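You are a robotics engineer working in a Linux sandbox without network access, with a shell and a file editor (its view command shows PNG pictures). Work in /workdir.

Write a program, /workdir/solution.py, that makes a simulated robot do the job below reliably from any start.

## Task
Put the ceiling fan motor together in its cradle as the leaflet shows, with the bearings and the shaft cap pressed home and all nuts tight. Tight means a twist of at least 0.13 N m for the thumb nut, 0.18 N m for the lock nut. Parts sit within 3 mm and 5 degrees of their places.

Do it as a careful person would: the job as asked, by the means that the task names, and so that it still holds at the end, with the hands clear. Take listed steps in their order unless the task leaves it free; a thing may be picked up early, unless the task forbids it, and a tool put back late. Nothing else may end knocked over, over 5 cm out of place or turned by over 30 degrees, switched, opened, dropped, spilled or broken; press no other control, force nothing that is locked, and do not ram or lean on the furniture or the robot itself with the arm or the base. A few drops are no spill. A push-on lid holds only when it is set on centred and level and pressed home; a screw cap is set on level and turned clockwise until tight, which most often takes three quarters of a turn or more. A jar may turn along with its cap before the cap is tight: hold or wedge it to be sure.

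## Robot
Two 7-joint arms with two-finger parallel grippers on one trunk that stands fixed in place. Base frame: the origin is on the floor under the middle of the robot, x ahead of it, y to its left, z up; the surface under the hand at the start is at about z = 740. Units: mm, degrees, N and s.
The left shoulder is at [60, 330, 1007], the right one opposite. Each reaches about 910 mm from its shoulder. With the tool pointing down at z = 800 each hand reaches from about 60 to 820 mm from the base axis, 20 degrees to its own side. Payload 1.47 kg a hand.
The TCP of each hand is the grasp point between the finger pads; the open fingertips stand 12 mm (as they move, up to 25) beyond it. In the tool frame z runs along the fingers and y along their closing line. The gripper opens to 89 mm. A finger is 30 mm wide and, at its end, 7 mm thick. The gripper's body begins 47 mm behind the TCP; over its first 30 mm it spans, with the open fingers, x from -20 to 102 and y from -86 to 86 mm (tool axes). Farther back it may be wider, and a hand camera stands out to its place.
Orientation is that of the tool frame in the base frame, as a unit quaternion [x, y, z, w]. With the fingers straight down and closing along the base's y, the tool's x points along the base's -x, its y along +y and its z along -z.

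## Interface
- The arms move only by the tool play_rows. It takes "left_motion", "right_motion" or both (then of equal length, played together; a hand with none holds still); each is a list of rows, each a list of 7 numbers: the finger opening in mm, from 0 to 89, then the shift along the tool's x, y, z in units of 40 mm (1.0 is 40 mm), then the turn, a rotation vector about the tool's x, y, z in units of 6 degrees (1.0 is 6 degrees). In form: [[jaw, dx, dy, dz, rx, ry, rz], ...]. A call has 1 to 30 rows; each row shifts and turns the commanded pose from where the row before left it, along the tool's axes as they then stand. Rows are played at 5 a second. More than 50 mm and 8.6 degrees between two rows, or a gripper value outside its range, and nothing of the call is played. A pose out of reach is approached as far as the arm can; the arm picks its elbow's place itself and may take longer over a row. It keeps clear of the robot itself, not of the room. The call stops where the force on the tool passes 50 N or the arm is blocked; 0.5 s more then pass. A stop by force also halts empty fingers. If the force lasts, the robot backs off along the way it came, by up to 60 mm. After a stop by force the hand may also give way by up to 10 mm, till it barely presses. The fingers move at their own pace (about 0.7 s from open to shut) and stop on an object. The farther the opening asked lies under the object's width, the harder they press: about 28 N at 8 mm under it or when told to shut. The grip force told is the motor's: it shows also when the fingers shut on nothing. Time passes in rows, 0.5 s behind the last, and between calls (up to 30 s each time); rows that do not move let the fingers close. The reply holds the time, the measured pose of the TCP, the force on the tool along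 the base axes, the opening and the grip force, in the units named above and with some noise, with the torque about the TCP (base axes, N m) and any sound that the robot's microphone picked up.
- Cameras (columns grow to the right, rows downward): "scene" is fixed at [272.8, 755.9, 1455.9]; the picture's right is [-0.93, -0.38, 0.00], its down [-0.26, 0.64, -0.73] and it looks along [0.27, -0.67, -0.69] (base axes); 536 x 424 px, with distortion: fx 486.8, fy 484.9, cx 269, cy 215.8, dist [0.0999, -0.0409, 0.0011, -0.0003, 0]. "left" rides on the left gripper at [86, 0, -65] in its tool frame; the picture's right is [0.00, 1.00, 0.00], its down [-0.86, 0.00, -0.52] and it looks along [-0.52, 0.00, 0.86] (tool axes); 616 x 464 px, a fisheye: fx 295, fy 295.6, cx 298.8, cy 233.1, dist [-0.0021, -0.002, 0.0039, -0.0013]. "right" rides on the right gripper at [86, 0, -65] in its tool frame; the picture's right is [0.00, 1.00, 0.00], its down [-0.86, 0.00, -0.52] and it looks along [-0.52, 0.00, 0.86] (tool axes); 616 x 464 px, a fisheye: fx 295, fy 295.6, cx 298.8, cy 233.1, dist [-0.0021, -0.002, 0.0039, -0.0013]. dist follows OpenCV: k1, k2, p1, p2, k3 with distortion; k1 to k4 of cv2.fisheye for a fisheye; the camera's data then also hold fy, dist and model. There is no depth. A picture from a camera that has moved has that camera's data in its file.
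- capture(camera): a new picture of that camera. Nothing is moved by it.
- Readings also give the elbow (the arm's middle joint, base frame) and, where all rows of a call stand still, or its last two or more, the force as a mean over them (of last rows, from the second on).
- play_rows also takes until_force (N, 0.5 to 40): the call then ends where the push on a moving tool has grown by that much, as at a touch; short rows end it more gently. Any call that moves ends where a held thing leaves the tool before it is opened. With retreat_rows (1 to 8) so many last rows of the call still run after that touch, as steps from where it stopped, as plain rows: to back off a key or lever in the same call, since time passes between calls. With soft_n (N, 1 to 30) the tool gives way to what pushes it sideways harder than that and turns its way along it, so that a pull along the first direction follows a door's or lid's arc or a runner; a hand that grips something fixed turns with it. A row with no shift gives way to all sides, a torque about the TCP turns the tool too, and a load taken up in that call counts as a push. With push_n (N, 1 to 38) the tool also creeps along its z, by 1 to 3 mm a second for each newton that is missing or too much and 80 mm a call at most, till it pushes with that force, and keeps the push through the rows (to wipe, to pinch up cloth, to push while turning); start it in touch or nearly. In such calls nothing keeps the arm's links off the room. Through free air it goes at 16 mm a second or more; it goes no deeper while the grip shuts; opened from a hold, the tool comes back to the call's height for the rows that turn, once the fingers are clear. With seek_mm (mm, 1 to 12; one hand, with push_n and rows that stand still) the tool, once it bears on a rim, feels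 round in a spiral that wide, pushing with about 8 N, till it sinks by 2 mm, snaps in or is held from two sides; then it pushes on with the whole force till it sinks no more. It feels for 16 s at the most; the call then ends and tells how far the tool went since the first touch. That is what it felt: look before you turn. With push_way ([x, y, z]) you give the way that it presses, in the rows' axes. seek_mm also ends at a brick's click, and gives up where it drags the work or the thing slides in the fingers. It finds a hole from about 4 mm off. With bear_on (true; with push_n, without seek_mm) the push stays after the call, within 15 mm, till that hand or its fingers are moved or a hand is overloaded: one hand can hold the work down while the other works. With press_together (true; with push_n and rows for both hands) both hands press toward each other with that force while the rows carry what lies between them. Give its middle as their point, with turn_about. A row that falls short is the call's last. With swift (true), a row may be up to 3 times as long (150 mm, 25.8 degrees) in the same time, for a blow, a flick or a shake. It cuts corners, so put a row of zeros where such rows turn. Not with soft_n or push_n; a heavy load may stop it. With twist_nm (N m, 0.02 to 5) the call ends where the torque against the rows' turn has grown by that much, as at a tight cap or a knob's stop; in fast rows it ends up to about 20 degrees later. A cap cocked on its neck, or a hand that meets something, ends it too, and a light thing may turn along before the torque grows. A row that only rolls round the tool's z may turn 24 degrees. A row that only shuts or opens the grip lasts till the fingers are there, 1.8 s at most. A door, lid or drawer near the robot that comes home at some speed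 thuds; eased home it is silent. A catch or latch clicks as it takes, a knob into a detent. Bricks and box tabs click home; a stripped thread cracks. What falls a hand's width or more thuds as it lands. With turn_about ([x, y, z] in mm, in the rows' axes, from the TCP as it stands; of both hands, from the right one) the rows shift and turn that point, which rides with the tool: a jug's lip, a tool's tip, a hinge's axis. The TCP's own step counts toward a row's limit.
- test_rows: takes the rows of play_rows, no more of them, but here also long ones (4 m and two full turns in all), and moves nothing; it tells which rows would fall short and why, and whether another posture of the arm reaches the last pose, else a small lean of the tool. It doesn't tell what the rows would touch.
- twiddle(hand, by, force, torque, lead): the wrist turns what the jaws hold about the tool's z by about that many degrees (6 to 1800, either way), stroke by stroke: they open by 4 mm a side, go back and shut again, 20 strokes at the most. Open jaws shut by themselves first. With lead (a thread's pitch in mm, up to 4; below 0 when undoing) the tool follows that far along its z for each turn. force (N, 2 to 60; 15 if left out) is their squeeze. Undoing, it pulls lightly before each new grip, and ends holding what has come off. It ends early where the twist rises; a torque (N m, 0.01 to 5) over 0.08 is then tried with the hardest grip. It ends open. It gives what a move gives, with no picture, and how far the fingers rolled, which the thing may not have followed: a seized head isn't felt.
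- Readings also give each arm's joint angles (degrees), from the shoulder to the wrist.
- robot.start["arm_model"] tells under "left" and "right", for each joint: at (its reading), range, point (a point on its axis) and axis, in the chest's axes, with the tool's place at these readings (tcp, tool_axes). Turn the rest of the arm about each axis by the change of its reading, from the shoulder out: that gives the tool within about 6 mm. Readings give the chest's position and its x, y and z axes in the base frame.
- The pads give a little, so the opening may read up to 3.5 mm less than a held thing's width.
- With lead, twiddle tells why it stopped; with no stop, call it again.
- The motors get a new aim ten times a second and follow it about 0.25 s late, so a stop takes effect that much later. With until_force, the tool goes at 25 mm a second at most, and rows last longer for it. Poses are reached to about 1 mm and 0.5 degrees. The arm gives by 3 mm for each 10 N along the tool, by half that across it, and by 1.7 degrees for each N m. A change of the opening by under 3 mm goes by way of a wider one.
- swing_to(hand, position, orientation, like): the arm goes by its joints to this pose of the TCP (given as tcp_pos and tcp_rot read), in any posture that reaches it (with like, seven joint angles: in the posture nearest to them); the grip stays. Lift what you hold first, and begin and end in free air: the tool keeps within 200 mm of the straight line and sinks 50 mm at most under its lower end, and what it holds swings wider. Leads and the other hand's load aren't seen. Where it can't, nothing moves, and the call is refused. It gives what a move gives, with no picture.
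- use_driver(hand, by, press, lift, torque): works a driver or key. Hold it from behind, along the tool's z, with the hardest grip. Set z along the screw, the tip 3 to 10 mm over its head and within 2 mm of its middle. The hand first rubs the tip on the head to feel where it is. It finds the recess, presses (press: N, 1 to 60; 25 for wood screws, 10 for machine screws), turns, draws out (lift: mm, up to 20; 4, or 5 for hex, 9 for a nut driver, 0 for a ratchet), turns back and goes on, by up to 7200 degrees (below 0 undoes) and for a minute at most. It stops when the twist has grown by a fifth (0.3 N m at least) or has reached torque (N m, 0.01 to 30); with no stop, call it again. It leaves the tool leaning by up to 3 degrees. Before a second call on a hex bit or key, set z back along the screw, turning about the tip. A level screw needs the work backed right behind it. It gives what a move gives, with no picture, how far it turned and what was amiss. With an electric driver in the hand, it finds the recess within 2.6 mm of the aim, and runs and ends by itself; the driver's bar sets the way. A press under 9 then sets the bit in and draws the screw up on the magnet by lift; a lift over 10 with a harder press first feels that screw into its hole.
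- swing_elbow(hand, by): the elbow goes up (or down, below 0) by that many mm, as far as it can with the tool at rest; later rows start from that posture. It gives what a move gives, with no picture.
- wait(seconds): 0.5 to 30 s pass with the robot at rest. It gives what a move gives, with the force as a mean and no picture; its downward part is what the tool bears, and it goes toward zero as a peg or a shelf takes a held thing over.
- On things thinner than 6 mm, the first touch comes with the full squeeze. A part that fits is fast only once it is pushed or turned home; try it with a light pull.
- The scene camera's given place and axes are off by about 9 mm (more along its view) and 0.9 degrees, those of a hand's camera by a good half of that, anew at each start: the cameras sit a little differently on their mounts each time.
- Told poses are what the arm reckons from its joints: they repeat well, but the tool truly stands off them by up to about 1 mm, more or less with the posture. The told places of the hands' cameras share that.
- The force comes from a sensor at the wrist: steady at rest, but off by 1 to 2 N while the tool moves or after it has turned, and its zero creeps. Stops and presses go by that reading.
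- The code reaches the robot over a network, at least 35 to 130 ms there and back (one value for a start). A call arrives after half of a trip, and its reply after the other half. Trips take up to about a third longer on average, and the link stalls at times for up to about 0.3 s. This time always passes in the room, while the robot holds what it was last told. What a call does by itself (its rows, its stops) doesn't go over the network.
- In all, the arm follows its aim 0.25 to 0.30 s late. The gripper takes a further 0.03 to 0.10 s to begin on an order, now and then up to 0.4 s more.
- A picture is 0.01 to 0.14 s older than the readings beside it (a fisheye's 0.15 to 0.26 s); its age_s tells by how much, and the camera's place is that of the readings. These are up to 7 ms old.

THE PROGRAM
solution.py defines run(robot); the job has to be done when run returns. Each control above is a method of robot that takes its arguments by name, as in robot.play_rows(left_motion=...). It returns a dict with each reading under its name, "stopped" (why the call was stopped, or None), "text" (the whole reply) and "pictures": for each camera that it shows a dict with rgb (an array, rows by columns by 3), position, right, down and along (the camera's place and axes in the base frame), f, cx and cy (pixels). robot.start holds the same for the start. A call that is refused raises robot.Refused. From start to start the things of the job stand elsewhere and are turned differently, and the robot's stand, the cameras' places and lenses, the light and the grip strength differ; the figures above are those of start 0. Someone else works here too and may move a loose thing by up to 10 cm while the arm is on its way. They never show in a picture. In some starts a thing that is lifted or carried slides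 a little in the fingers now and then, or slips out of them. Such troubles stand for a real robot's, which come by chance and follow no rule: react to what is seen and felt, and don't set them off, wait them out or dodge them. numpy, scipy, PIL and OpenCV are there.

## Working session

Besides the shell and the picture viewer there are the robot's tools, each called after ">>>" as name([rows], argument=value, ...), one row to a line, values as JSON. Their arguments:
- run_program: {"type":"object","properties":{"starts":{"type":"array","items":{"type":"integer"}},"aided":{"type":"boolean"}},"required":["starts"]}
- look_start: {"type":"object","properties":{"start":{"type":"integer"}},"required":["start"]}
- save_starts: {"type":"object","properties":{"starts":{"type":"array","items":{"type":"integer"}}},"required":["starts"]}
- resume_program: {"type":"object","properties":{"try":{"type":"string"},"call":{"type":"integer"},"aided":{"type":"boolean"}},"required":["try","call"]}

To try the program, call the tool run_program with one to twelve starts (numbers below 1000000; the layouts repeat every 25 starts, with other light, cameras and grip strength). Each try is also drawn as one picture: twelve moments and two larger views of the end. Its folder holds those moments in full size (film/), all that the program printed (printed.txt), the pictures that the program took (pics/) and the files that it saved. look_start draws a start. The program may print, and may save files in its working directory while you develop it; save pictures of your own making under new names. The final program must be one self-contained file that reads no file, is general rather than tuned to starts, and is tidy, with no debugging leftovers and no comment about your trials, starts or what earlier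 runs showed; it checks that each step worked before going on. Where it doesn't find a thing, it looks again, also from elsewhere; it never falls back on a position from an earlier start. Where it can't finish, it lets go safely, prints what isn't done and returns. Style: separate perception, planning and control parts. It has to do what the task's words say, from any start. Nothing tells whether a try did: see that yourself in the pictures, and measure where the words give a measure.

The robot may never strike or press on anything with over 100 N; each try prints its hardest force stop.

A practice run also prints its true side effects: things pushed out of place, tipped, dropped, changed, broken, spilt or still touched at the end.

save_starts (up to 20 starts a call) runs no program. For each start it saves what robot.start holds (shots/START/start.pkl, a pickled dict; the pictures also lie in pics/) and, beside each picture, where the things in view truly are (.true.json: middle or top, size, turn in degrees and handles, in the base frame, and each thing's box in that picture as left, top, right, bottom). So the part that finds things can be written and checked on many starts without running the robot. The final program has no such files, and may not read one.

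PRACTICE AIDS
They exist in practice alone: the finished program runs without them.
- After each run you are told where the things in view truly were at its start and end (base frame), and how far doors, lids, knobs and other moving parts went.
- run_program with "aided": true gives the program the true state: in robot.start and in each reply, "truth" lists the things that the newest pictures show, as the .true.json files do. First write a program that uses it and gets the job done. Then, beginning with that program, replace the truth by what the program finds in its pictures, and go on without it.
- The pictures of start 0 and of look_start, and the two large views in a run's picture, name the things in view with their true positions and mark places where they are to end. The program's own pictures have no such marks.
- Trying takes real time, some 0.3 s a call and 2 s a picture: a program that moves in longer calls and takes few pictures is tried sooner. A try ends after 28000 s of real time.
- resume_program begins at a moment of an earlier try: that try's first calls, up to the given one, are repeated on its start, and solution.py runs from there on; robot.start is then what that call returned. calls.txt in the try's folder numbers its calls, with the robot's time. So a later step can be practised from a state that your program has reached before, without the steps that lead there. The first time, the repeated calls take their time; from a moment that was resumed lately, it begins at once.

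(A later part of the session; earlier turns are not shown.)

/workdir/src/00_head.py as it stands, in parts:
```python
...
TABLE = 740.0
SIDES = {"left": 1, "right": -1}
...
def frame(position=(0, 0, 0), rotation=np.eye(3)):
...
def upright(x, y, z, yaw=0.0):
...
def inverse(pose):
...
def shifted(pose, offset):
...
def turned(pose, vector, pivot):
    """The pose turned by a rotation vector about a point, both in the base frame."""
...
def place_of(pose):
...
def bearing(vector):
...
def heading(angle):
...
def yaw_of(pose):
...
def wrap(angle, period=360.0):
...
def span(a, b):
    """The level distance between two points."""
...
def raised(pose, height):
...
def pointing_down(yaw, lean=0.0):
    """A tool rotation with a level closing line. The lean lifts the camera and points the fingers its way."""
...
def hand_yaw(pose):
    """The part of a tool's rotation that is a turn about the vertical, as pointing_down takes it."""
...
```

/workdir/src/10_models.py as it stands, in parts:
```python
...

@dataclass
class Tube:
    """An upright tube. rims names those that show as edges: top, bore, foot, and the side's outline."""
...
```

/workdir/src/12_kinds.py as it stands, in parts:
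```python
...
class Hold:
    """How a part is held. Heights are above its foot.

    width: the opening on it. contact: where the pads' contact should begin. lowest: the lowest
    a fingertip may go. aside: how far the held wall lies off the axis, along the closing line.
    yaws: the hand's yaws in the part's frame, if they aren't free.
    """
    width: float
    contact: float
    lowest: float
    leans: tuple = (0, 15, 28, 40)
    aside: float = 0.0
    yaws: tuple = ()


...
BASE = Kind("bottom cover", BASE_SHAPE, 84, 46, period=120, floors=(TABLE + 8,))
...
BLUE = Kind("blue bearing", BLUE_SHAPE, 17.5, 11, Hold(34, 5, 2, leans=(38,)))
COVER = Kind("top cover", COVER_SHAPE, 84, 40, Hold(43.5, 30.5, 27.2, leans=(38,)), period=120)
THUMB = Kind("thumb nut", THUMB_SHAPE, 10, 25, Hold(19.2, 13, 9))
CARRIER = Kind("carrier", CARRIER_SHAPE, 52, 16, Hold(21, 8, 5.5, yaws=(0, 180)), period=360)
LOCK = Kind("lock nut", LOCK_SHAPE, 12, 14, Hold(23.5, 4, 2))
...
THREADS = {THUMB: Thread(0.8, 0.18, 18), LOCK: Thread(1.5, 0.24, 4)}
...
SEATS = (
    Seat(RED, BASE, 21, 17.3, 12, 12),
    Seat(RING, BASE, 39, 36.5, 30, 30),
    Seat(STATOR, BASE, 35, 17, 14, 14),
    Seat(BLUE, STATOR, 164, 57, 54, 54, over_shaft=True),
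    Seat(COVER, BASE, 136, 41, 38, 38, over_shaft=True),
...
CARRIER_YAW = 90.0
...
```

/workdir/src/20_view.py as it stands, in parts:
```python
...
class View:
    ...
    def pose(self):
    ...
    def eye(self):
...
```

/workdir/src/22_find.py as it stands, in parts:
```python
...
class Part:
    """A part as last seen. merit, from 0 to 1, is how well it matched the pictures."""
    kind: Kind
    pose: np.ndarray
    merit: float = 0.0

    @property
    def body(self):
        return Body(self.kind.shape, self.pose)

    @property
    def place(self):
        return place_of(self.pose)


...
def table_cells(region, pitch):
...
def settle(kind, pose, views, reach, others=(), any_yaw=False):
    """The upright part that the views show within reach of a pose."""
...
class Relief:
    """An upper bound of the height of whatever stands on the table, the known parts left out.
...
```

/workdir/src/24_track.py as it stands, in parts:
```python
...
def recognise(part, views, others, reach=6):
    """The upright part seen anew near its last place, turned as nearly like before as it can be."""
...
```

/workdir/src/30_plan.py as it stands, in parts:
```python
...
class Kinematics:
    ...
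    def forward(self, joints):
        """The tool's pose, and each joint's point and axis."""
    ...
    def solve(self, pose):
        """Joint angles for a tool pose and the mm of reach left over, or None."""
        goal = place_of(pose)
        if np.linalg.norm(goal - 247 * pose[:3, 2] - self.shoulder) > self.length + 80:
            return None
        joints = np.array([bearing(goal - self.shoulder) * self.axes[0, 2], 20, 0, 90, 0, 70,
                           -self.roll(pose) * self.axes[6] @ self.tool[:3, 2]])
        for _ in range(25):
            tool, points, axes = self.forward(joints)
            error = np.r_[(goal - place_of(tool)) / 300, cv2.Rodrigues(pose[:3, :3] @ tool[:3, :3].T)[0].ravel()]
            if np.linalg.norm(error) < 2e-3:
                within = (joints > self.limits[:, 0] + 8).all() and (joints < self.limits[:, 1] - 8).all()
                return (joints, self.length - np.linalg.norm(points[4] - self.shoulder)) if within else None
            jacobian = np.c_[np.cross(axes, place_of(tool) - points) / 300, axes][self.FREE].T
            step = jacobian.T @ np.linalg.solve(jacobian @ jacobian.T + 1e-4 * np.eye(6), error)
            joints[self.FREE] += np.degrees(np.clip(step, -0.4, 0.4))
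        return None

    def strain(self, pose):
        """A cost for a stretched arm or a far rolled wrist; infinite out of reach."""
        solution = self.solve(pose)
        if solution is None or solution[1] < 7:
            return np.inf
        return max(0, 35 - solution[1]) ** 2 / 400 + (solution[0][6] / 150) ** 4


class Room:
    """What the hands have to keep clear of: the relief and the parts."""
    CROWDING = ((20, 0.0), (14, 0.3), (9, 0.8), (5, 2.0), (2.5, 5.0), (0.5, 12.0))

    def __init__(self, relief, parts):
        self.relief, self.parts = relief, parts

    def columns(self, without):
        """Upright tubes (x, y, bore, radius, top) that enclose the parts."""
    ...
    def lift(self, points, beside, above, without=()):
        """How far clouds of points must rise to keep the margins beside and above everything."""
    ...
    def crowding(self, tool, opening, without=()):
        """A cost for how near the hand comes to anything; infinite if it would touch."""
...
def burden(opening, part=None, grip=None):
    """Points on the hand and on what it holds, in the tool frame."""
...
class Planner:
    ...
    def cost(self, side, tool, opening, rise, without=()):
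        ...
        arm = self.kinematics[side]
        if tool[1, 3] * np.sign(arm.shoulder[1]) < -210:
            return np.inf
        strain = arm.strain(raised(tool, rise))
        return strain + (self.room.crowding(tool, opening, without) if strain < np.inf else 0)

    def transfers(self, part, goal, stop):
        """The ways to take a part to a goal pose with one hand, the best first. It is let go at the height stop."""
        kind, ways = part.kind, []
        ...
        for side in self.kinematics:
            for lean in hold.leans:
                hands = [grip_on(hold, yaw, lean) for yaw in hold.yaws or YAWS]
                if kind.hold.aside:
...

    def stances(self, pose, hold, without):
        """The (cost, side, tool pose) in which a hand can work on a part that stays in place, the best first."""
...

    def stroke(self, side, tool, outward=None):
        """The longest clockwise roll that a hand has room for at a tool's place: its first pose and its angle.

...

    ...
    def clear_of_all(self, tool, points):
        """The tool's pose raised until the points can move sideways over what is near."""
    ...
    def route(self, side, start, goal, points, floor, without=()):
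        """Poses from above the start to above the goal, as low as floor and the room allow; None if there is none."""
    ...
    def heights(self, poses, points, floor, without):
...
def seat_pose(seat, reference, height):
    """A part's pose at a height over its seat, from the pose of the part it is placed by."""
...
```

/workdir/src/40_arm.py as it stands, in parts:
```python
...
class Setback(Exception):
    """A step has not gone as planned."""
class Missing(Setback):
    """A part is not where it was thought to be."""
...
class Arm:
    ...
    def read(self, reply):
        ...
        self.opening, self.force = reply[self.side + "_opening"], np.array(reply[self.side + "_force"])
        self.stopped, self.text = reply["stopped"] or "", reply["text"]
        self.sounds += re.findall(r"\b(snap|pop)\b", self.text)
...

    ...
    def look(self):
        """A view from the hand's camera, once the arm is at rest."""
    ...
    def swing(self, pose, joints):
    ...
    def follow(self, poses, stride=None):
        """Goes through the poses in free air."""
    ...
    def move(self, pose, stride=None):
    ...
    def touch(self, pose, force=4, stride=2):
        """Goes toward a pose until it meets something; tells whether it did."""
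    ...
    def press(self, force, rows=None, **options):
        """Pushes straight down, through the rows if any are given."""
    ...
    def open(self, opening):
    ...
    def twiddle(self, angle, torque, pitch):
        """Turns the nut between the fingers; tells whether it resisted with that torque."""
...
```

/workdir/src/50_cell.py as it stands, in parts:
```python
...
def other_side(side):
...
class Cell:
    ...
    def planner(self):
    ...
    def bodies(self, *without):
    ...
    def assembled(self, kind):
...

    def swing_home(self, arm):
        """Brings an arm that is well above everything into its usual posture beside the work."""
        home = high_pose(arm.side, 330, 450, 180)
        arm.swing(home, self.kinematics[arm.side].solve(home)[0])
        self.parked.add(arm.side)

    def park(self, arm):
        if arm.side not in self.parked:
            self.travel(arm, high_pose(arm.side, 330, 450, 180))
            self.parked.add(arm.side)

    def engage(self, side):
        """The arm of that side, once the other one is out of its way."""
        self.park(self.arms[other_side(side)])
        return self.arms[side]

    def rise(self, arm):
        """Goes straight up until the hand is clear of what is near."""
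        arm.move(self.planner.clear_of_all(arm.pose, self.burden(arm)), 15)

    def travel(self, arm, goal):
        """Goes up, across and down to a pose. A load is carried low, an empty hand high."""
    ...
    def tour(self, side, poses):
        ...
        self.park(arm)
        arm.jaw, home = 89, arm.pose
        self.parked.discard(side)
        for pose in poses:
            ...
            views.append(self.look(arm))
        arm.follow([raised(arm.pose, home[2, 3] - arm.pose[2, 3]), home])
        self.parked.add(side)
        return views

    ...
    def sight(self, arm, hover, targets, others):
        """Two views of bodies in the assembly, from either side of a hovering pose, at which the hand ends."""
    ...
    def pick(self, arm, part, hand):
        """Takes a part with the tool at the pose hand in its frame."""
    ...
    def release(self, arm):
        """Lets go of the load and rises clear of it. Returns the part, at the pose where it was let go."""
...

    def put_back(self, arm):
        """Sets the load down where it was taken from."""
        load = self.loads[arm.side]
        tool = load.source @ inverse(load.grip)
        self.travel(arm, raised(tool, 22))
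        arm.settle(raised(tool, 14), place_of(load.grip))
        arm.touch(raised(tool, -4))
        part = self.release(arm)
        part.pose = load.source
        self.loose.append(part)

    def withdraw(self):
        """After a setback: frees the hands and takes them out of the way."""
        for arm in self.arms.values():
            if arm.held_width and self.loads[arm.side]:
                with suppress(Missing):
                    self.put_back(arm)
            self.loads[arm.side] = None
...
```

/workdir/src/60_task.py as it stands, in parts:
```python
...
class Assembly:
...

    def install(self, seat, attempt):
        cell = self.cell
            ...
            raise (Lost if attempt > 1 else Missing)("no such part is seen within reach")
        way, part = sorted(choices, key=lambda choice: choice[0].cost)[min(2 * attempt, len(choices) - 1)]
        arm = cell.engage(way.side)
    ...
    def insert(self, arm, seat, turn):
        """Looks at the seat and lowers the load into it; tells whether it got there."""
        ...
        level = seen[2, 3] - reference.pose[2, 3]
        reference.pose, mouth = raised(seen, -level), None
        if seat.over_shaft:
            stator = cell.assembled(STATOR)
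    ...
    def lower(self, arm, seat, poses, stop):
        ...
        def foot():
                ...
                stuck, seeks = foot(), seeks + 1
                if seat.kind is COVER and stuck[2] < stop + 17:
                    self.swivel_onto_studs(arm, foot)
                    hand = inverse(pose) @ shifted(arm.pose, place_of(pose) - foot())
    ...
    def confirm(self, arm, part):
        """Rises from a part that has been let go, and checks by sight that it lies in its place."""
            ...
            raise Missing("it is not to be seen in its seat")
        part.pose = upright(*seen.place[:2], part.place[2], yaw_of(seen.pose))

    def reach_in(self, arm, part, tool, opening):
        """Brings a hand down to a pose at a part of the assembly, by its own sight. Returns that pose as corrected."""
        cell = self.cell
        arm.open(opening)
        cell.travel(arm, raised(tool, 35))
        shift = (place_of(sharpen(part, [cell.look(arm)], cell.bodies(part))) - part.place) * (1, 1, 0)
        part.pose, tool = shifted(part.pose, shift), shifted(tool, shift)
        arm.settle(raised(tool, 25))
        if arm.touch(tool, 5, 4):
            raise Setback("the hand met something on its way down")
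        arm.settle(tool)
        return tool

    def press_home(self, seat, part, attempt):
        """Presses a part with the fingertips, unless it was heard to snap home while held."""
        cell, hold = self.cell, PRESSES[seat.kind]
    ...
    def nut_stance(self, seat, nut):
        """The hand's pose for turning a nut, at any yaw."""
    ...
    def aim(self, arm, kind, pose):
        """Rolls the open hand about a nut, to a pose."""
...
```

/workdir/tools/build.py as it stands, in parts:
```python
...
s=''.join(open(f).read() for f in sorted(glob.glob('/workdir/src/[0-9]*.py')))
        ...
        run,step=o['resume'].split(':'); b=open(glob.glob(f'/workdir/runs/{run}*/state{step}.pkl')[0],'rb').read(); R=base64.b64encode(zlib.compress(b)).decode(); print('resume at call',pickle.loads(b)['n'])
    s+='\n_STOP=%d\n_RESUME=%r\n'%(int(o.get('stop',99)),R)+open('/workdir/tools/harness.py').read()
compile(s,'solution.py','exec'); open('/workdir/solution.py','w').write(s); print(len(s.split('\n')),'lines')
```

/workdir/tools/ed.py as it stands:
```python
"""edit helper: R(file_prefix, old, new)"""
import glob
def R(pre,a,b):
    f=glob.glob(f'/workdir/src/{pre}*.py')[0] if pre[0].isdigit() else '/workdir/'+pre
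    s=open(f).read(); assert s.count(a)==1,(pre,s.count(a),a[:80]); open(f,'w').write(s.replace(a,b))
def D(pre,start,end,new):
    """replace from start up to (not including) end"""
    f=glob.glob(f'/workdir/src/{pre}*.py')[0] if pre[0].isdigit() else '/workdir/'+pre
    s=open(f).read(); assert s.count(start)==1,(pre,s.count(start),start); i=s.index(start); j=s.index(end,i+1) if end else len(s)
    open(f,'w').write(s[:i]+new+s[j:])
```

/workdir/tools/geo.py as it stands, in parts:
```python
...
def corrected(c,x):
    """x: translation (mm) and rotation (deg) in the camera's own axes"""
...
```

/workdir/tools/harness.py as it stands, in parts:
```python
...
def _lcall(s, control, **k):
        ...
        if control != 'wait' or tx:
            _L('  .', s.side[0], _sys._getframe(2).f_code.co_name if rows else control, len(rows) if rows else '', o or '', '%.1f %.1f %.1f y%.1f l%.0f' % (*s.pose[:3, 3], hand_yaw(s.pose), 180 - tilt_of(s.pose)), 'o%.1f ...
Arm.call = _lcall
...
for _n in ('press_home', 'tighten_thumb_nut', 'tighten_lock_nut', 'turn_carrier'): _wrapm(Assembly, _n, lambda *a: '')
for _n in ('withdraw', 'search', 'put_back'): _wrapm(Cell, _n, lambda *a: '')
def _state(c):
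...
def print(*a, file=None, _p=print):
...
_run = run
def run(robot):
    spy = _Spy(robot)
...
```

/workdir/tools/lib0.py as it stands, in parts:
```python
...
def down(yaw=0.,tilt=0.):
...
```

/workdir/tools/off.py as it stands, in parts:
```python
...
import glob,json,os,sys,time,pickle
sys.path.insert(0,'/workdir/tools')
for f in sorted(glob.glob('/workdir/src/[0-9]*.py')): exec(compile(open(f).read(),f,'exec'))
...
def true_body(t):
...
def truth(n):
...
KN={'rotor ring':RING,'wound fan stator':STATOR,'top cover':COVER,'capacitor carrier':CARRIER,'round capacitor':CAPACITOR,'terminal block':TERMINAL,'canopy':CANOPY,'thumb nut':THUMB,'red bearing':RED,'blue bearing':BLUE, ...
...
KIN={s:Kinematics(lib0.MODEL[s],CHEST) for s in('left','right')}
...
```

```bash
cd /workdir; free -m; cat /sys/fs/cgroup/memory.max /sys/fs/cgroup/memory.peak 2>/dev/null; df -h /workdir | tail -1; du -sh runs
cat > /tmp/e2.py <<'E'
import sys; sys.path.insert(0,'/workdir/tools')
from ed import *
R('30','''                within = (joints > self.limits[:, 0] + 8).all() and (joints < self.limits[:, 1] - 8).all()
                return (joints, self.length - np.linalg.norm(points[4] - self.shoulder)) if within else None
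''','''                spare = self.length - np.linalg.norm(points[4] - self.shoulder)
                return (joints, spare) if self.leeway(joints) > 0 else None
''')
D('30','    def strain(','class Room','''    def leeway(self, joints):
        return min((joints - self.limits[:, 0]).min(), (self.limits[:, 1] - joints).min())

    def strain(self, pose):
        """A cost for a stretched or folded arm and a far rolled wrist; infinite out of reach."""
        joints, spare = self.solve(pose) or (None, 0)
        if spare < 7 or self.leeway(joints) < 7:
            return np.inf
        return (max(0, 35 - spare) ** 2 + max(0, joints[3] - 145) ** 2) / 400 + (joints[6] / 150) ** 4


''')
R('30','''        if tool[1, 3] * np.sign(arm.shoulder[1]) < -210:
            return np.inf
        strain = arm.strain(raised(tool, rise))
        return strain + (self.room.crowding(tool, opening, without) if strain < np.inf else 0)
''','''        across = -tool[1, 3] * SIDES[side]
        if across > 210:
            return np.inf
        strain = arm.strain(raised(tool, rise)) + max(0, across - 60) / 100
        if strain < np.inf and span(place_of(tool), arm.shoulder) < 500:
            strain += arm.strain(tool)
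        return strain + (self.room.crowding(tool, opening, without) if strain < np.inf else 0)
''')
R('40','''        self.stopped, self.text = reply''','''        self.joints = np.array(reply[self.side + "_joint angles"])
        self.stopped, self.text = reply''')
R('50','''@dataclass
class Load:''','''def home_pose(side):
    """Beside the work. The upper arm stands upright here, so that the posture can change with the hand at rest."""
    return frame((535, SIDES[side] * 480, 1010), pointing_down(180))


@dataclass
class Load:''')
D('50','    def swing_home(','    def rise(','''    def swing_home(self, arm):
        """Brings an arm that is well above everything into its usual posture beside the work."""
        home = home_pose(arm.side)
        arm.swing(home, self.kinematics[arm.side].solve(home)[0])
        self.parked.add(arm.side)

    def park(self, arm):
        if arm.side not in self.parked:
            self.travel(arm, home_pose(arm.side))
            self.swing_home(arm)

    def engage(self, side):
        """The arm of that side, once the other one is out of its way and its own elbow is in order."""
        arm = self.arms[side]
        self.park(self.arms[other_side(side)])
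        if abs(arm.joints[2]) > 65:
            self.park(arm)
        return arm

''')
R('50','''        arm.jaw, home = 89, arm.pose
''','''        arm.jaw, home = 89, home_pose(side)
''')
R('50','''        arm.follow([raised(arm.pose, home[2, 3] - arm.pose[2, 3]), home])
        self.parked.add(side)
''','''        arm.follow([raised(arm.pose, max(home[2, 3] - arm.pose[2, 3], 0)), home])
        self.swing_home(arm)
''')
D('50','    def put_back(','    def withdraw(','''    def put_back(self, arm):
        """Sets the load down where it was taken from, or else right below."""
        load = self.loads[arm.side]
        tool = load.source @ inverse(load.grip)
        try:
            self.travel(arm, raised(tool, 22))
            arm.settle(raised(tool, 14), place_of(load.grip))
        except Missing:
            raise
        except Setback:
            tool = raised(arm.pose, tool[2, 3] - arm.pose[2, 3])
        arm.touch(raised(tool, -4))
        part = self.release(arm)
        part.pose = upright(*part.place[:2], load.source[2, 3], yaw_of(part.pose))
        self.loose.append(part)

''')
R('22','''    merit: float = 0.0
''','''    merit: float = 0.0
    witness: str = ""
''')
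R('22','''"""A part as last seen. merit, from 0 to 1, is how well it matched the pictures."""''','''"""A part as last seen: how well it matched the pictures, from 0 to 1, and which hand looked at it closely."""''')
R('60','''        reference.pose, mouth = raised(seen, -level), None
''','''        reference.pose, reference.witness, mouth = raised(seen, -level), arm.side, None
''')
R('60','''        part.pose = upright(*seen.place[:2], part.place[2], yaw_of(seen.pose))
''','''        part.pose, part.witness = upright(*seen.place[:2], part.place[2], yaw_of(seen.pose)), arm.side
''')
R('60','''                if seat.kind is COVER and stuck[2] < stop + 17:
''','''                arm.press(5)
                if foot()[2] > stuck[2] - 2 and seat.kind is COVER and stuck[2] < stop + 17:
''')
D('60','    def reach_in(','    def press_home(','''    def reach_in(self, arm, part, tool, opening):
        """Brings a hand down to a pose at a part of the assembly, by its own sight. Returns that pose as corrected."""
        offset = place_of(tool) - part.place
        arm.open(opening)
        self.cell.travel(arm, raised(tool, 30))
        if part.witness != arm.side:
            self.confirm(arm, part)
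            tool = frame(part.place + offset, tool[:3, :3])
        arm.settle(raised(tool, 25))
        if arm.touch(tool, 5, 4):
            raise Setback("the hand met something on its way down")
        arm.settle(tool)
        return tool

''')
D('60','    def stroke(','def run(','''    def stroke(self, arm, seat, nut, first, angle):
        """Turns a nut by one stroke, which ends where it gets hard. Returns the angle turned."""
        thread, roll = THREADS[seat.kind], self.cell.kinematics[arm.side].roll
        self.aim(arm, seat.kind, first)
        arm.jaw = 0
        arm.roll(angle, thread.pitch * angle / 360, twist_nm=0.7 * thread.torque)
        if abs(arm.opening - seat.kind.hold.width) > 2.5:
            raise Setback("the nut is not between the fingers")
        turn = roll(first) - roll(arm.pose)
        nut.pose = raised(nut.pose, -np.clip(thread.pitch * turn / 360, 0, nut.place[2] - TABLE - seat.home))
        return turn

    def wrench(self, arm, kind, first, angle, patience):
        """Turns a nut with the hardest grip; tells whether it resisted with its torque twice in a row."""
        resisted = 0
        while resisted < 2 and patience > 0:
            self.aim(arm, kind, first)
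            if arm.twiddle(angle, THREADS[kind].torque, THREADS[kind].pitch):
                resisted += 1
            else:
                resisted, patience = 0, patience - 1
        return resisted == 2

    def tighten_thumb_nut(self, seat, nut, attempt):
        cell, stance = self.cell, self.nut_stance(seat, nut)
        outward = bearing(nut.place - cell.assembled(BASE).place)
        strokes = {side: cell.planner.stroke(side, stance, outward) for side in SIDES}
        side = max(SIDES, key=lambda side: strokes[side][1] - 25 * (side in cell.parked))
        first, angle = strokes[side]
        arm = cell.engage(side)
        first = self.reach_in(arm, nut, first, THUMB.hold.width + 10)
        left = 360 * (nut.place[2] - TABLE - seat.home + 1) / THREADS[THUMB].pitch
        while left > 0:
            left -= max(self.stroke(arm, seat, nut, first, angle), 30)
            if (arm.stopped or left <= 0) and self.wrench(arm, THUMB, first, 50, 1):
                nut.pose = raised(nut.pose, TABLE + seat.home - nut.place[2])
                return self.confirm(arm, nut)
        raise Setback("it does not get tight")

    def carrier_yaw(self, arm):
        """Looks at the carrier from over the lock nut, and comes back down."""
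        cell, carrier, low = self.cell, self.cell.assembled(CARRIER), arm.pose
        arm.open(LOCK.hold.width + 8)
        arm.move(raised(low, 45), 15)
        seen = recognise(carrier, [cell.look(arm)], cell.bodies(carrier), 2)
        carrier.pose = upright(*carrier.place, yaw_of(seen.pose))
        arm.touch(low, 5, 5)
        return yaw_of(seen.pose)

    def turn_carrier(self, arm, seat, nut, first, angle, wanted, period, tolerance):
        """Spins the stator by the lock nut until the carrier has a yaw. With a short period only clockwise."""
        for _ in range(12):
            off = wrap(self.carrier_yaw(arm) - wanted, period)
            if abs(off) < tolerance:
                return
            off = off % period if period < 360 else off
            start = first if off > 0 else turned(first, -Z * min(angle, 5 - off), place_of(first))
            self.stroke(arm, seat, nut, start, np.clip(off + 0.4 * np.sign(off), -angle, angle))
        raise Setback("the carrier does not turn into place")

    def tighten_lock_nut(self, seat, nut, attempt):
        """Runs the nut down, then tightens it while the other hand keeps the carrier and the stator from turning."""
        cell, stance, carrier = self.cell, self.nut_stance(seat, nut), self.cell.assembled(CARRIER)
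        brakes = cell.planner.brakes(carrier)
        if not brakes:
            raise Setback("no hand can hold the carrier")
        _, side, facing, rim = brakes[min(attempt, len(brakes) - 1)]
        arm, brake = cell.engage(other_side(side)), cell.arms[side]
        first, angle = cell.planner.stroke(arm.side, stance)
        first = self.reach_in(arm, nut, first, LOCK.hold.width + 10)
        left = 360 * (nut.place[2] - TABLE - seat.home) / THREADS[LOCK].pitch + 100
        while left > 0:
            left -= max(self.stroke(arm, seat, nut, first, angle), 30)
        self.turn_carrier(arm, seat, nut, first, angle, facing + 90, 180, 10)
        beside = frame(place_of(first), pointing_down(facing + 20))
        self.aim(arm, LOCK, beside)
        brake.open(0)
        outside = shifted(rim, 110 * heading(facing) + 60 * Z)
        cell.travel(brake, outside)
        try:
            brake.move(raised(rim, 15), 15)
            brake.settle(raised(rim, 15), tolerance=0.8)
            brake.touch(raised(rim, -5))
            brake.press(14, bear_on=True)
            tight = self.wrench(arm, LOCK, beside, 40, 8)
        finally:
            brake.follow([raised(rim, 20), outside], 15)
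            cell.park(brake)
        if not tight:
            raise Setback("it does not get tight")
        self.turn_carrier(arm, seat, nut, first, angle, CARRIER_YAW, 360, 1.3)
        self.confirm(arm, nut)


''')
R('tools/harness.py',"""'o%.1f' % s.opening, 'F', s.force,""","""'o%.1f' % s.opening, 'F', s.force, 'J%d,%d,%d' % tuple(s.joints[:3]) if _sys._getframe(2).f_code.co_name == 'follow' else '',""")
E
python3 /tmp/e2.py; python3 tools/build.py
cat > /tmp/t17.py <<'E'
"""offline planning check on all layouts with the true parts (no relief)"""
import sys; sys.path.insert(0,'/workdir/tools')
from off import *
rel=Relief([],[]); rel.heights[:]=0; xs=150+5*np.arange(len(rel.heights)); rel.heights[xs>795]=np.clip((xs[xs>795]-795)*2.4+20,0,300)[:,None]
for n in range(25):
    T=truth(n); parts=[Part(KN[t['name']],true_body(t).pose) for t in T]
    base=[p for p in parts if p.kind is BASE][0]; r=copy(rel); r.heights=rel.heights.copy(); r.widened={}
    ys=-700+5*np.arange(r.heights.shape[1]); r.heights[:,(ys<base.place[1]-170)|(ys>base.place[1]+150)]=0
    loose=[p for p in parts if p is not base]; built=[base]; out=[]
    for seat in SEATS:
        if seat.kind not in (BLUE,COVER) and 'all' not in sys.argv:
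            c=[p for p in loose if p.kind is seat.kind]
            if c: p=c[0]; loose.remove(p); p.pose=seat_pose(seat,[b for b in built if b.kind is seat.on][0].pose,seat.rest); built.append(p)
            if seat.kind is THUMB: break
            continue
        pl=Planner(KIN,Room(r,loose+built)); goal=seat_pose(seat,[b for b in built if b.kind is seat.on][0].pose,seat.rest)
        ch=sorted([(w,p) for p in loose if p.kind is seat.kind for w in pl.transfers(p,goal,TABLE+seat.stop)],key=lambda c:c[0].cost)
        if not ch: out.append('NONE '+seat.kind.name); built.append(Part(seat.kind,goal)); continue
        w,p=ch[0]; loose.remove(p); pl=Planner(KIN,Room(r,loose+built)); grip=inverse(w.hand); pts=burden(seat.kind.hold.width,p,grip)
        hover=pl.clear_of_all(seat_pose(seat,[b for b in built if b.kind is seat.on][0].pose,seat.entry)@upright(0,0,0,w.turn)@w.hand,pts)
        ro=pl.route(w.side,raised(p.pose@w.hand,20),hover,pts,TABLE+20)
        out.append('%s %s c%.1f y%.0f>%.0f %s'%(seat.kind.name[:5],w.side[0],w.cost,hand_yaw(p.pose@w.hand),hand_yaw(hover),'' if ro else 'NOROUTE')); p.pose=goal; built.append(p)
    print(n,' | '.join(out))
E
python3 /tmp/t17.py
```

```text
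               total        used        free      shared  buff/cache   available
Mem:            3984         344        3625          13         241        3640
Swap:              0           0           0
/dev/vda        252G  2.2G   80G   3% /
671M	runs
1945 lines
0 blue  r c7.0 y-175>-150  | top c l c15.5 y102>120 
1 blue  r c7.4 y-93>-90  | top c l c15.2 y114>150 
2 blue  r c8.4 y142>165  | top c l c15.0 y-153>165 
3 blue  r c7.2 y-159>-135  | top c l c14.1 y175>150 
4 blue  r c6.9 y-178>-150  | top c l c15.0 y-148>150 
5 blue  r c7.0 y-164>-150  | top c l c15.1 y109>105 Traceback (most recent call last):
  File "/tmp/t17.py", line 7, in <module>
    base=[p for p in parts if p.kind is BASE][0]; r=copy(rel); r.heights=rel.heights.copy(); r.widened={}
         ~~~~~~~~~~~~~~~~~~~~~~~~~~~~~~~~~~~~^^^
IndexError: list index out of range
```

```bash
cd /workdir; sed -i "s/    base=\[p for p in parts if p.kind is BASE\]\[0\];/    base=([p for p in parts if p.kind is BASE]+[Part(BASE,upright(582,70,748))])[0];/" /tmp/t17.py; python3 /tmp/t17.py | tail -19
```

```text
6 blue  l c7.2 y156>165  | top c l c15.1 y126>120 
7 blue  r c7.0 y-171>-135  | top c l c15.2 y121>150 
8 blue  l c7.2 y139>135  | top c l c14.0 y-176>150 
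9 blue  l c7.3 y151>165  | top c r c15.2 y-132>-135 
10 blue  r c7.0 y178>-150  | top c l c14.8 y-166>150 
11 blue  l c7.4 y123>135  | top c r c14.4 y-120>-165 
12 blue  r c7.0 y-167>-135  | top c l c15.2 y118>105 
13 blue  l c7.3 y159>150  | top c l c15.7 y-109>-135 
14 blue  l c7.8 y145>150  | top c l c15.9 y90>135 
15 blue  r c7.0 y-157>-135  | top c l c14.5 y-174>150 
16 blue  l c7.3 y139>135  | top c l c15.3 y-124>165 
17 blue  l c8.1 y-168>-165  | top c l c15.6 y107>105 
18 blue  l c7.0 y-177>180  | top c l c15.3 y-116>165 
19 blue  r c7.1 y166>-165  | top c l c15.0 y119>135 
20 blue  l c6.9 y134>150  | top c l c15.4 y-119>-150 
21 blue  r c7.6 y164>-165  | top c l c15.4 y118>105 
22 blue  r c6.9 y-164>-150 NOROUTE | top c l c14.6 y158>-165 
23 NONE blue bearing | top c l c14.5 y176>120 
24 blue  l c6.9 y171>150  | top c l c14.3 y178>150 
```

```bash
cd /workdir; python3 - <<'E'
import sys; sys.path.insert(0,'/workdir/tools')
from off import *
for n in (22,23):
    print(n,[(t['name'][:8],t['centre'][:2]) for t in truth(n)])
E
```

```text
22 [('rotor ri', [712.0, 268.0]), ('wound fa', [702.0, 126.0]), ('top cove', [514.0, 174.0]), ('capacito', [460.0, -211.0]), ('round ca', [442.0, -2.0]), ('terminal', [633.0, -178.0]), ('canopy', [540.0, -347.0]), ('thumb nu', [610.0, -234.0]), ('thumb nu', [343.0, -309.0]), ('thumb nu', [479.0, 46.0]), ('red bear', [712.0, -83.0]), ('blue bea', [733.0, -161.0]), ('lock nut', [404.0, -385.0]), ('shaft ca', [709.0, -356.0]), ('bottom c', [591.0, -30.0])]
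23 [('rotor ri', [733.0, 420.0]), ('wound fa', [739.0, 277.0]), ('top cove', [538.0, 279.0]), ('capacito', [600.0, -117.0]), ('round ca', [464.0, 91.0]), ('terminal', [403.0, -239.0]), ('canopy', [687.0, -282.0]), ('thumb nu', [394.0, -71.0]), ('thumb nu', [476.0, 14.0]), ('thumb nu', [750.0, -50.0]), ('red bear', [796.0, -114.0]), ('blue bea', [769.0, 71.0]), ('lock nut', [500.0, -83.0]), ('shaft ca', [508.0, 96.0]), ('bottom c', [641.0, 70.0])]
```

```bash
cd /workdir; sed -e 's/for n in range(25):/for n in (22,):/' -e 's/^        out.append(.%s %s c/        if not ro:\n            k=KIN[w.side]; a=raised(p.pose@w.hand,20)\n            for via in [(place_of(a)+place_of(hover))\/2]:\n                print([(P(q),k.solve(q) and k.solve(q)[0].round()) for q in pl.heights(pl.sweep_path(w.side,a,via,hover),pts,TABLE+20,())])\n&/' /tmp/t17.py > /tmp/t18.py; python3 /tmp/t18.py | sed 's/), (/\n/g'
```

```text
[('(725.8 -163.1 790.5 y16.0 t142.0)', None
'(715.0 -153.8 791.7 y17.0 t142.0)', None
'(704.2 -144.6 811.1 y18.0 t142.0)', None
'(693.4 -135.4 830.6 y19.0 t142.0)', array([ 23.,  33.,   0., 111.,  47.,  -3., -44.])
'(682.7 -126.1 850.0 y20.0 t142.0)', array([ 22.,  29.,   0., 115.,  34.,  -3., -32.])
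'(671.9 -116.9 869.4 y21.0 t142.0)', array([ 22.,  25.,   0., 118.,  22.,  -1., -21.])
'(661.1 -107.7 888.8 y22.0 t142.0)', array([ 22.,  22.,   0., 120.,  14.,   0., -14.])
'(650.4 -98.4 903.7 y23.0 t142.0)', array([ 23.,  19.,   0., 121.,  10.,   2., -11.])
'(639.6 -89.2 911.5 y24.0 t142.0)', array([ 23.,  17.,   0., 123.,   9.,   2.,  -9.])
'(628.8 -79.9 931.0 y25.0 t142.0)', array([ 24.,  14.,   0., 124.,   6.,   4.,  -6.])
'(618.1 -70.7 945.8 y26.0 t142.0)', array([ 25.,  11.,   0., 124.,   4.,   6.,  -5.])
'(607.3 -61.5 947.0 y27.0 t142.0)', array([ 26.,  10.,   0., 126.,   3.,   6.,  -4.])
'(596.5 -52.2 947.0 y28.0 t142.0)', array([ 28.,   9.,   0., 127.,   3.,   6.,  -3.])
'(585.7 -43.0 948.0 y29.0 t142.0)', array([ 29.,   8.,   0., 128.,   2.,   6.,  -2.])
'(575.0 -33.8 948.0 y30.0 t142.0)', array([ 30.,   7.,   0., 129.,   0.,   5.,  -0.]))]
22 blue  r c6.9 y-164>-150 NOROUTE | top c l c14.6 y158>-165 
```

```bash
cd /workdir; cat > /tmp/e3.py <<'E'
import sys; sys.path.insert(0,'/workdir/tools')
from ed import *
R('30','''    """An arm's joints, solved with the elbow in the upright plane through the shoulder."""
    FREE = [0, 1, 3, 4, 5, 6]
''','''    """An arm's joints, solved with the elbow near the upright plane through the shoulder."""
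    EASE = np.array([1, 1, 0.2, 1, 1, 1, 1])
''')
R('30','''            jacobian = np.c_[np.cross(axes, place_of(tool) - points) / 300, axes][self.FREE].T
            step = jacobian.T @ np.linalg.solve(jacobian @ jacobian.T + 1e-4 * np.eye(6), error)
            joints[self.FREE] += np.degrees(np.clip(step, -0.4, 0.4))
''','''            jacobian = np.c_[np.cross(axes, place_of(tool) - points) / 300, axes].T * self.EASE
            damping = 1e-4 + 0.05 * min(error @ error, 1)
            joints += np.degrees(self.EASE * (np.linalg.solve(jacobian @ jacobian.T + damping * np.eye(6), error) @ jacobian))
''')
R('30','''        return (max(0, 35 - spare) ** 2 + max(0, joints[3] - 145) ** 2) / 400 + (joints[6] / 150) ** 4
''','''        excesses = np.maximum([35 - spare, joints[3] - 145, 25 - joints[5]], 0)
        return excesses @ excesses / 400 + (joints[6] / 150) ** 4
''')
R('30','a stretched or folded arm and a far rolled wrist','a stretched or folded arm and a straight or far rolled wrist')
E
python3 /tmp/e3.py; python3 /tmp/t17.py; python3 - <<'E'
import sys; sys.path.insert(0,'/workdir/tools')
from off import *
k=KIN['left']; print(k.solve(home_pose('left')))
rng=np.random.default_rng(0); ok=0; t=time.time(); J=[]
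for i in range(400):
    j=np.array([rng.uniform(-20,50),rng.uniform(-30,50),0,rng.uniform(60,150),0,0,rng.uniform(-150,150)]); j[5]=180-j[1]-j[3]-rng.uniform(-20,40); j[4]=rng.uniform(-40,40)
    p=k.forward(j)[0]; s=k.solve(p); ok+=s is not None
    if s is not None: J.append(s[0][2])
print(ok,(time.time()-t)/400,np.percentile(np.abs(J),[50,90,99]))
E
```

```text
0 blue  r c7.2 y155>180  | top c l c15.5 y102>120 
1 blue  r c7.4 y-93>-90  | top c l c15.4 y-156>120 
2 blue  r c8.4 y142>165  | top c l c15.0 y-153>165 
3 blue  r c7.2 y-144>-120  | top c l c14.8 y-155>180 
4 blue  r c7.1 y-148>-120  | top c l c15.2 y-133>165 
5 blue  r c7.1 y-134>-120  | top c l c15.1 y109>105 
6 blue  r c7.3 y-174>180  | top c l c15.1 y126>120 
7 blue  r c7.3 y-126>-105  | top c l c15.4 y-134>135 
8 blue  l c7.3 y139>120  | top c l c14.5 y124>90 
9 blue  l c7.8 y166>180  | top c r c15.4 y-162>-165 
10 blue  r c7.2 y-137>-105  | top c l c14.9 y-136>180 
11 blue  l c7.7 y93>120  | top c r c14.7 y-75>-120 
12 blue  r c7.1 y-137>-105  | top c l c15.2 y118>105 
13 blue  l c7.7 y84>90  | top c l c15.7 y-109>-135 
14 blue  l c8.5 y145>135  | top c l c15.9 y90>135 
15 blue  r c7.3 y-127>-105  | top c l c14.9 y-144>180 
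16 blue  r c7.4 y-116>-105  | top c l c15.4 y-109>180 
17 blue  l c8.1 y-168>-165  | top c l c15.6 y107>105 
18 blue  l c7.1 y-162>-165  | top c l c15.6 y-101>180 
19 blue  r c7.1 y-134>-120  | top c l c15.0 y104>120 
20 blue  l c7.3 y179>-165  | top c l c15.4 y-119>-150 
21 blue  r c7.7 y119>165  | top c l c15.4 y118>105 
22 blue  r c7.1 y-134>-120  | top c l c15.1 y128>165 
23 NONE blue bearing | top c l c15.0 y-124>180 
24 blue  l c7.2 y-159>180  | top c l c14.8 y-152>180 
(array([-17.53,   4.02,  -0.  , 105.06,   0.  ,  70.91, -17.52]), np.float64(158.4723509804703))
400 0.0008588182926177978 [0.23 1.94 5.69]
```

```bash
cd /workdir; cat > /tmp/e4.py <<'E'
import sys; sys.path.insert(0,'/workdir/tools')
from ed import *
R('30','def transfers(self, part, goal, stop):','def transfers(self, part, goal, stop, leans):')
R('30','''            for lean in hold.leans:
                hands =''','''            for lean in leans:
                hands =''')
R('30','''    def stances(self''','''    def open_places(self, part):
        """Poses on the table where a part would stand in the clear and within easy reach, the best first."""
        spots = table_cells(((420, 701), (-400, 401)), 20).reshape(-1, 3) + TABLE * Z
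        spots = spots[np.argsort(np.linalg.norm(spots - 0.7 * part.place - 0.3 * np.array([500, 0, TABLE]), axis=1))]
        spots = spots[np.linalg.norm(spots - part.place, axis=1) > 30]
        return [upright(*spot, yaw_of(part.pose)) for margin in (50, 25, 10)
                for spot in spots[self.room.lift(spots[:, None], part.kind.radius + margin, 0, [part]) == 0][:3]]

    def stances(self''')
R('12','''    leans: tuple = (0, 15, 28, 40)''','''    leans: tuple = LEANS''')
R('12','''@dataclass
class Hold:''','''LEANS = (0, 15, 28, 40)


@dataclass
class Hold:''')
R('50','''    def withdraw(self):''','''    def relocate(self, part):
        """Moves a part to an open place."""
        for spot in self.planner.open_places(part):
            for way in self.planner.transfers(part, spot, TABLE, LEANS)[:1]:
                arm = self.engage(way.side)
                self.pick(arm, part, way.hand)
                self.loads[arm.side].source = spot @ upright(0, 0, 0, way.turn)
                return self.put_back(arm)
        raise Missing(f"no hand can take the {part.kind.name}")

    def withdraw(self):''')
D('60','    def install(self','        way, part = sorted','''    def choices(self, seat):
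        """The (transfer, part) that would fill a seat, the best first."""
        cell, goal = self.cell, self.goal(seat, seat.rest)
        found = [(way, part) for part in cell.loose if part.kind is seat.kind
                 for way in cell.planner.transfers(part, goal, TABLE + seat.stop, seat.kind.hold.leans)]
        return sorted(found, key=lambda choice: choice[0].cost)

    def install(self, seat, attempt):
        cell = self.cell
        parts = [part for part in cell.loose if part.kind is seat.kind]
        if not parts:
            raise (Lost if attempt > 1 else Missing)("no such part is to be seen")
        if not (choices := self.choices(seat)):
            cell.relocate(parts[0])
            if not (choices := self.choices(seat)):
                raise Setback("no hand can take it to its seat")
''')
R('60','''        way, part = sorted(choices, key=lambda choice: choice[0].cost)[min(2 * attempt, len(choices) - 1)]''','''        way, part = choices[min(2 * attempt, len(choices) - 1)]''')
R('tools/harness.py',"'search', 'put_back')","'search', 'put_back', 'relocate')")
E
python3 /tmp/e4.py; python3 tools/build.py; sed -i 's/TABLE+seat.stop)\]/TABLE+seat.stop,seat.kind.hold.leans)]/' /tmp/t17.py; sed -e 's/for n in range(25):/for n in (23,):/' -e "s/^        if not ch: out/        if not ch:\n            p=[p for p in loose if p.kind is seat.kind][0]\n            for s in pl.open_places(p)[:3]: print(P(s),[(w.side,w.cost,180-tilt_of(w.hand)) for w in pl.transfers(p,s,TABLE,LEANS)[:1]])\n&/" /tmp/t17.py > /tmp/t18.py; python3 /tmp/t18.py
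```

```text
1977 lines
(680.0 200.0 740.0 y-116.0 t0.0) [('left', np.float64(6.641201064612517), 28.0)]
(700.0 200.0 740.0 y-116.0 t0.0) [('left', np.float64(6.597674396902018), 28.0)]
(660.0 200.0 740.0 y-116.0 t0.0) [('left', np.float64(6.662024245802902), 28.0)]
23 NONE blue bearing | top c l c15.0 y-124>180 
```

```bash
cd /workdir && ls && wc -l src/*.py solution.py && free -m && nproc
```

```text
pics
runs
shots
solution.py
src
start0
tools
view
   109 src/00_head.py
   181 src/10_models.py
   109 src/12_kinds.py
   259 src/20_view.py
   178 src/22_find.py
    49 src/24_track.py
   288 src/30_plan.py
   148 src/40_arm.py
   265 src/50_cell.py
   295 src/60_task.py
  1976 solution.py
  3857 total
               total        used        free      shared  buff/cache   available
Mem:            3984         290        3764          13         107        3694
Swap:              0           0           0
2
```

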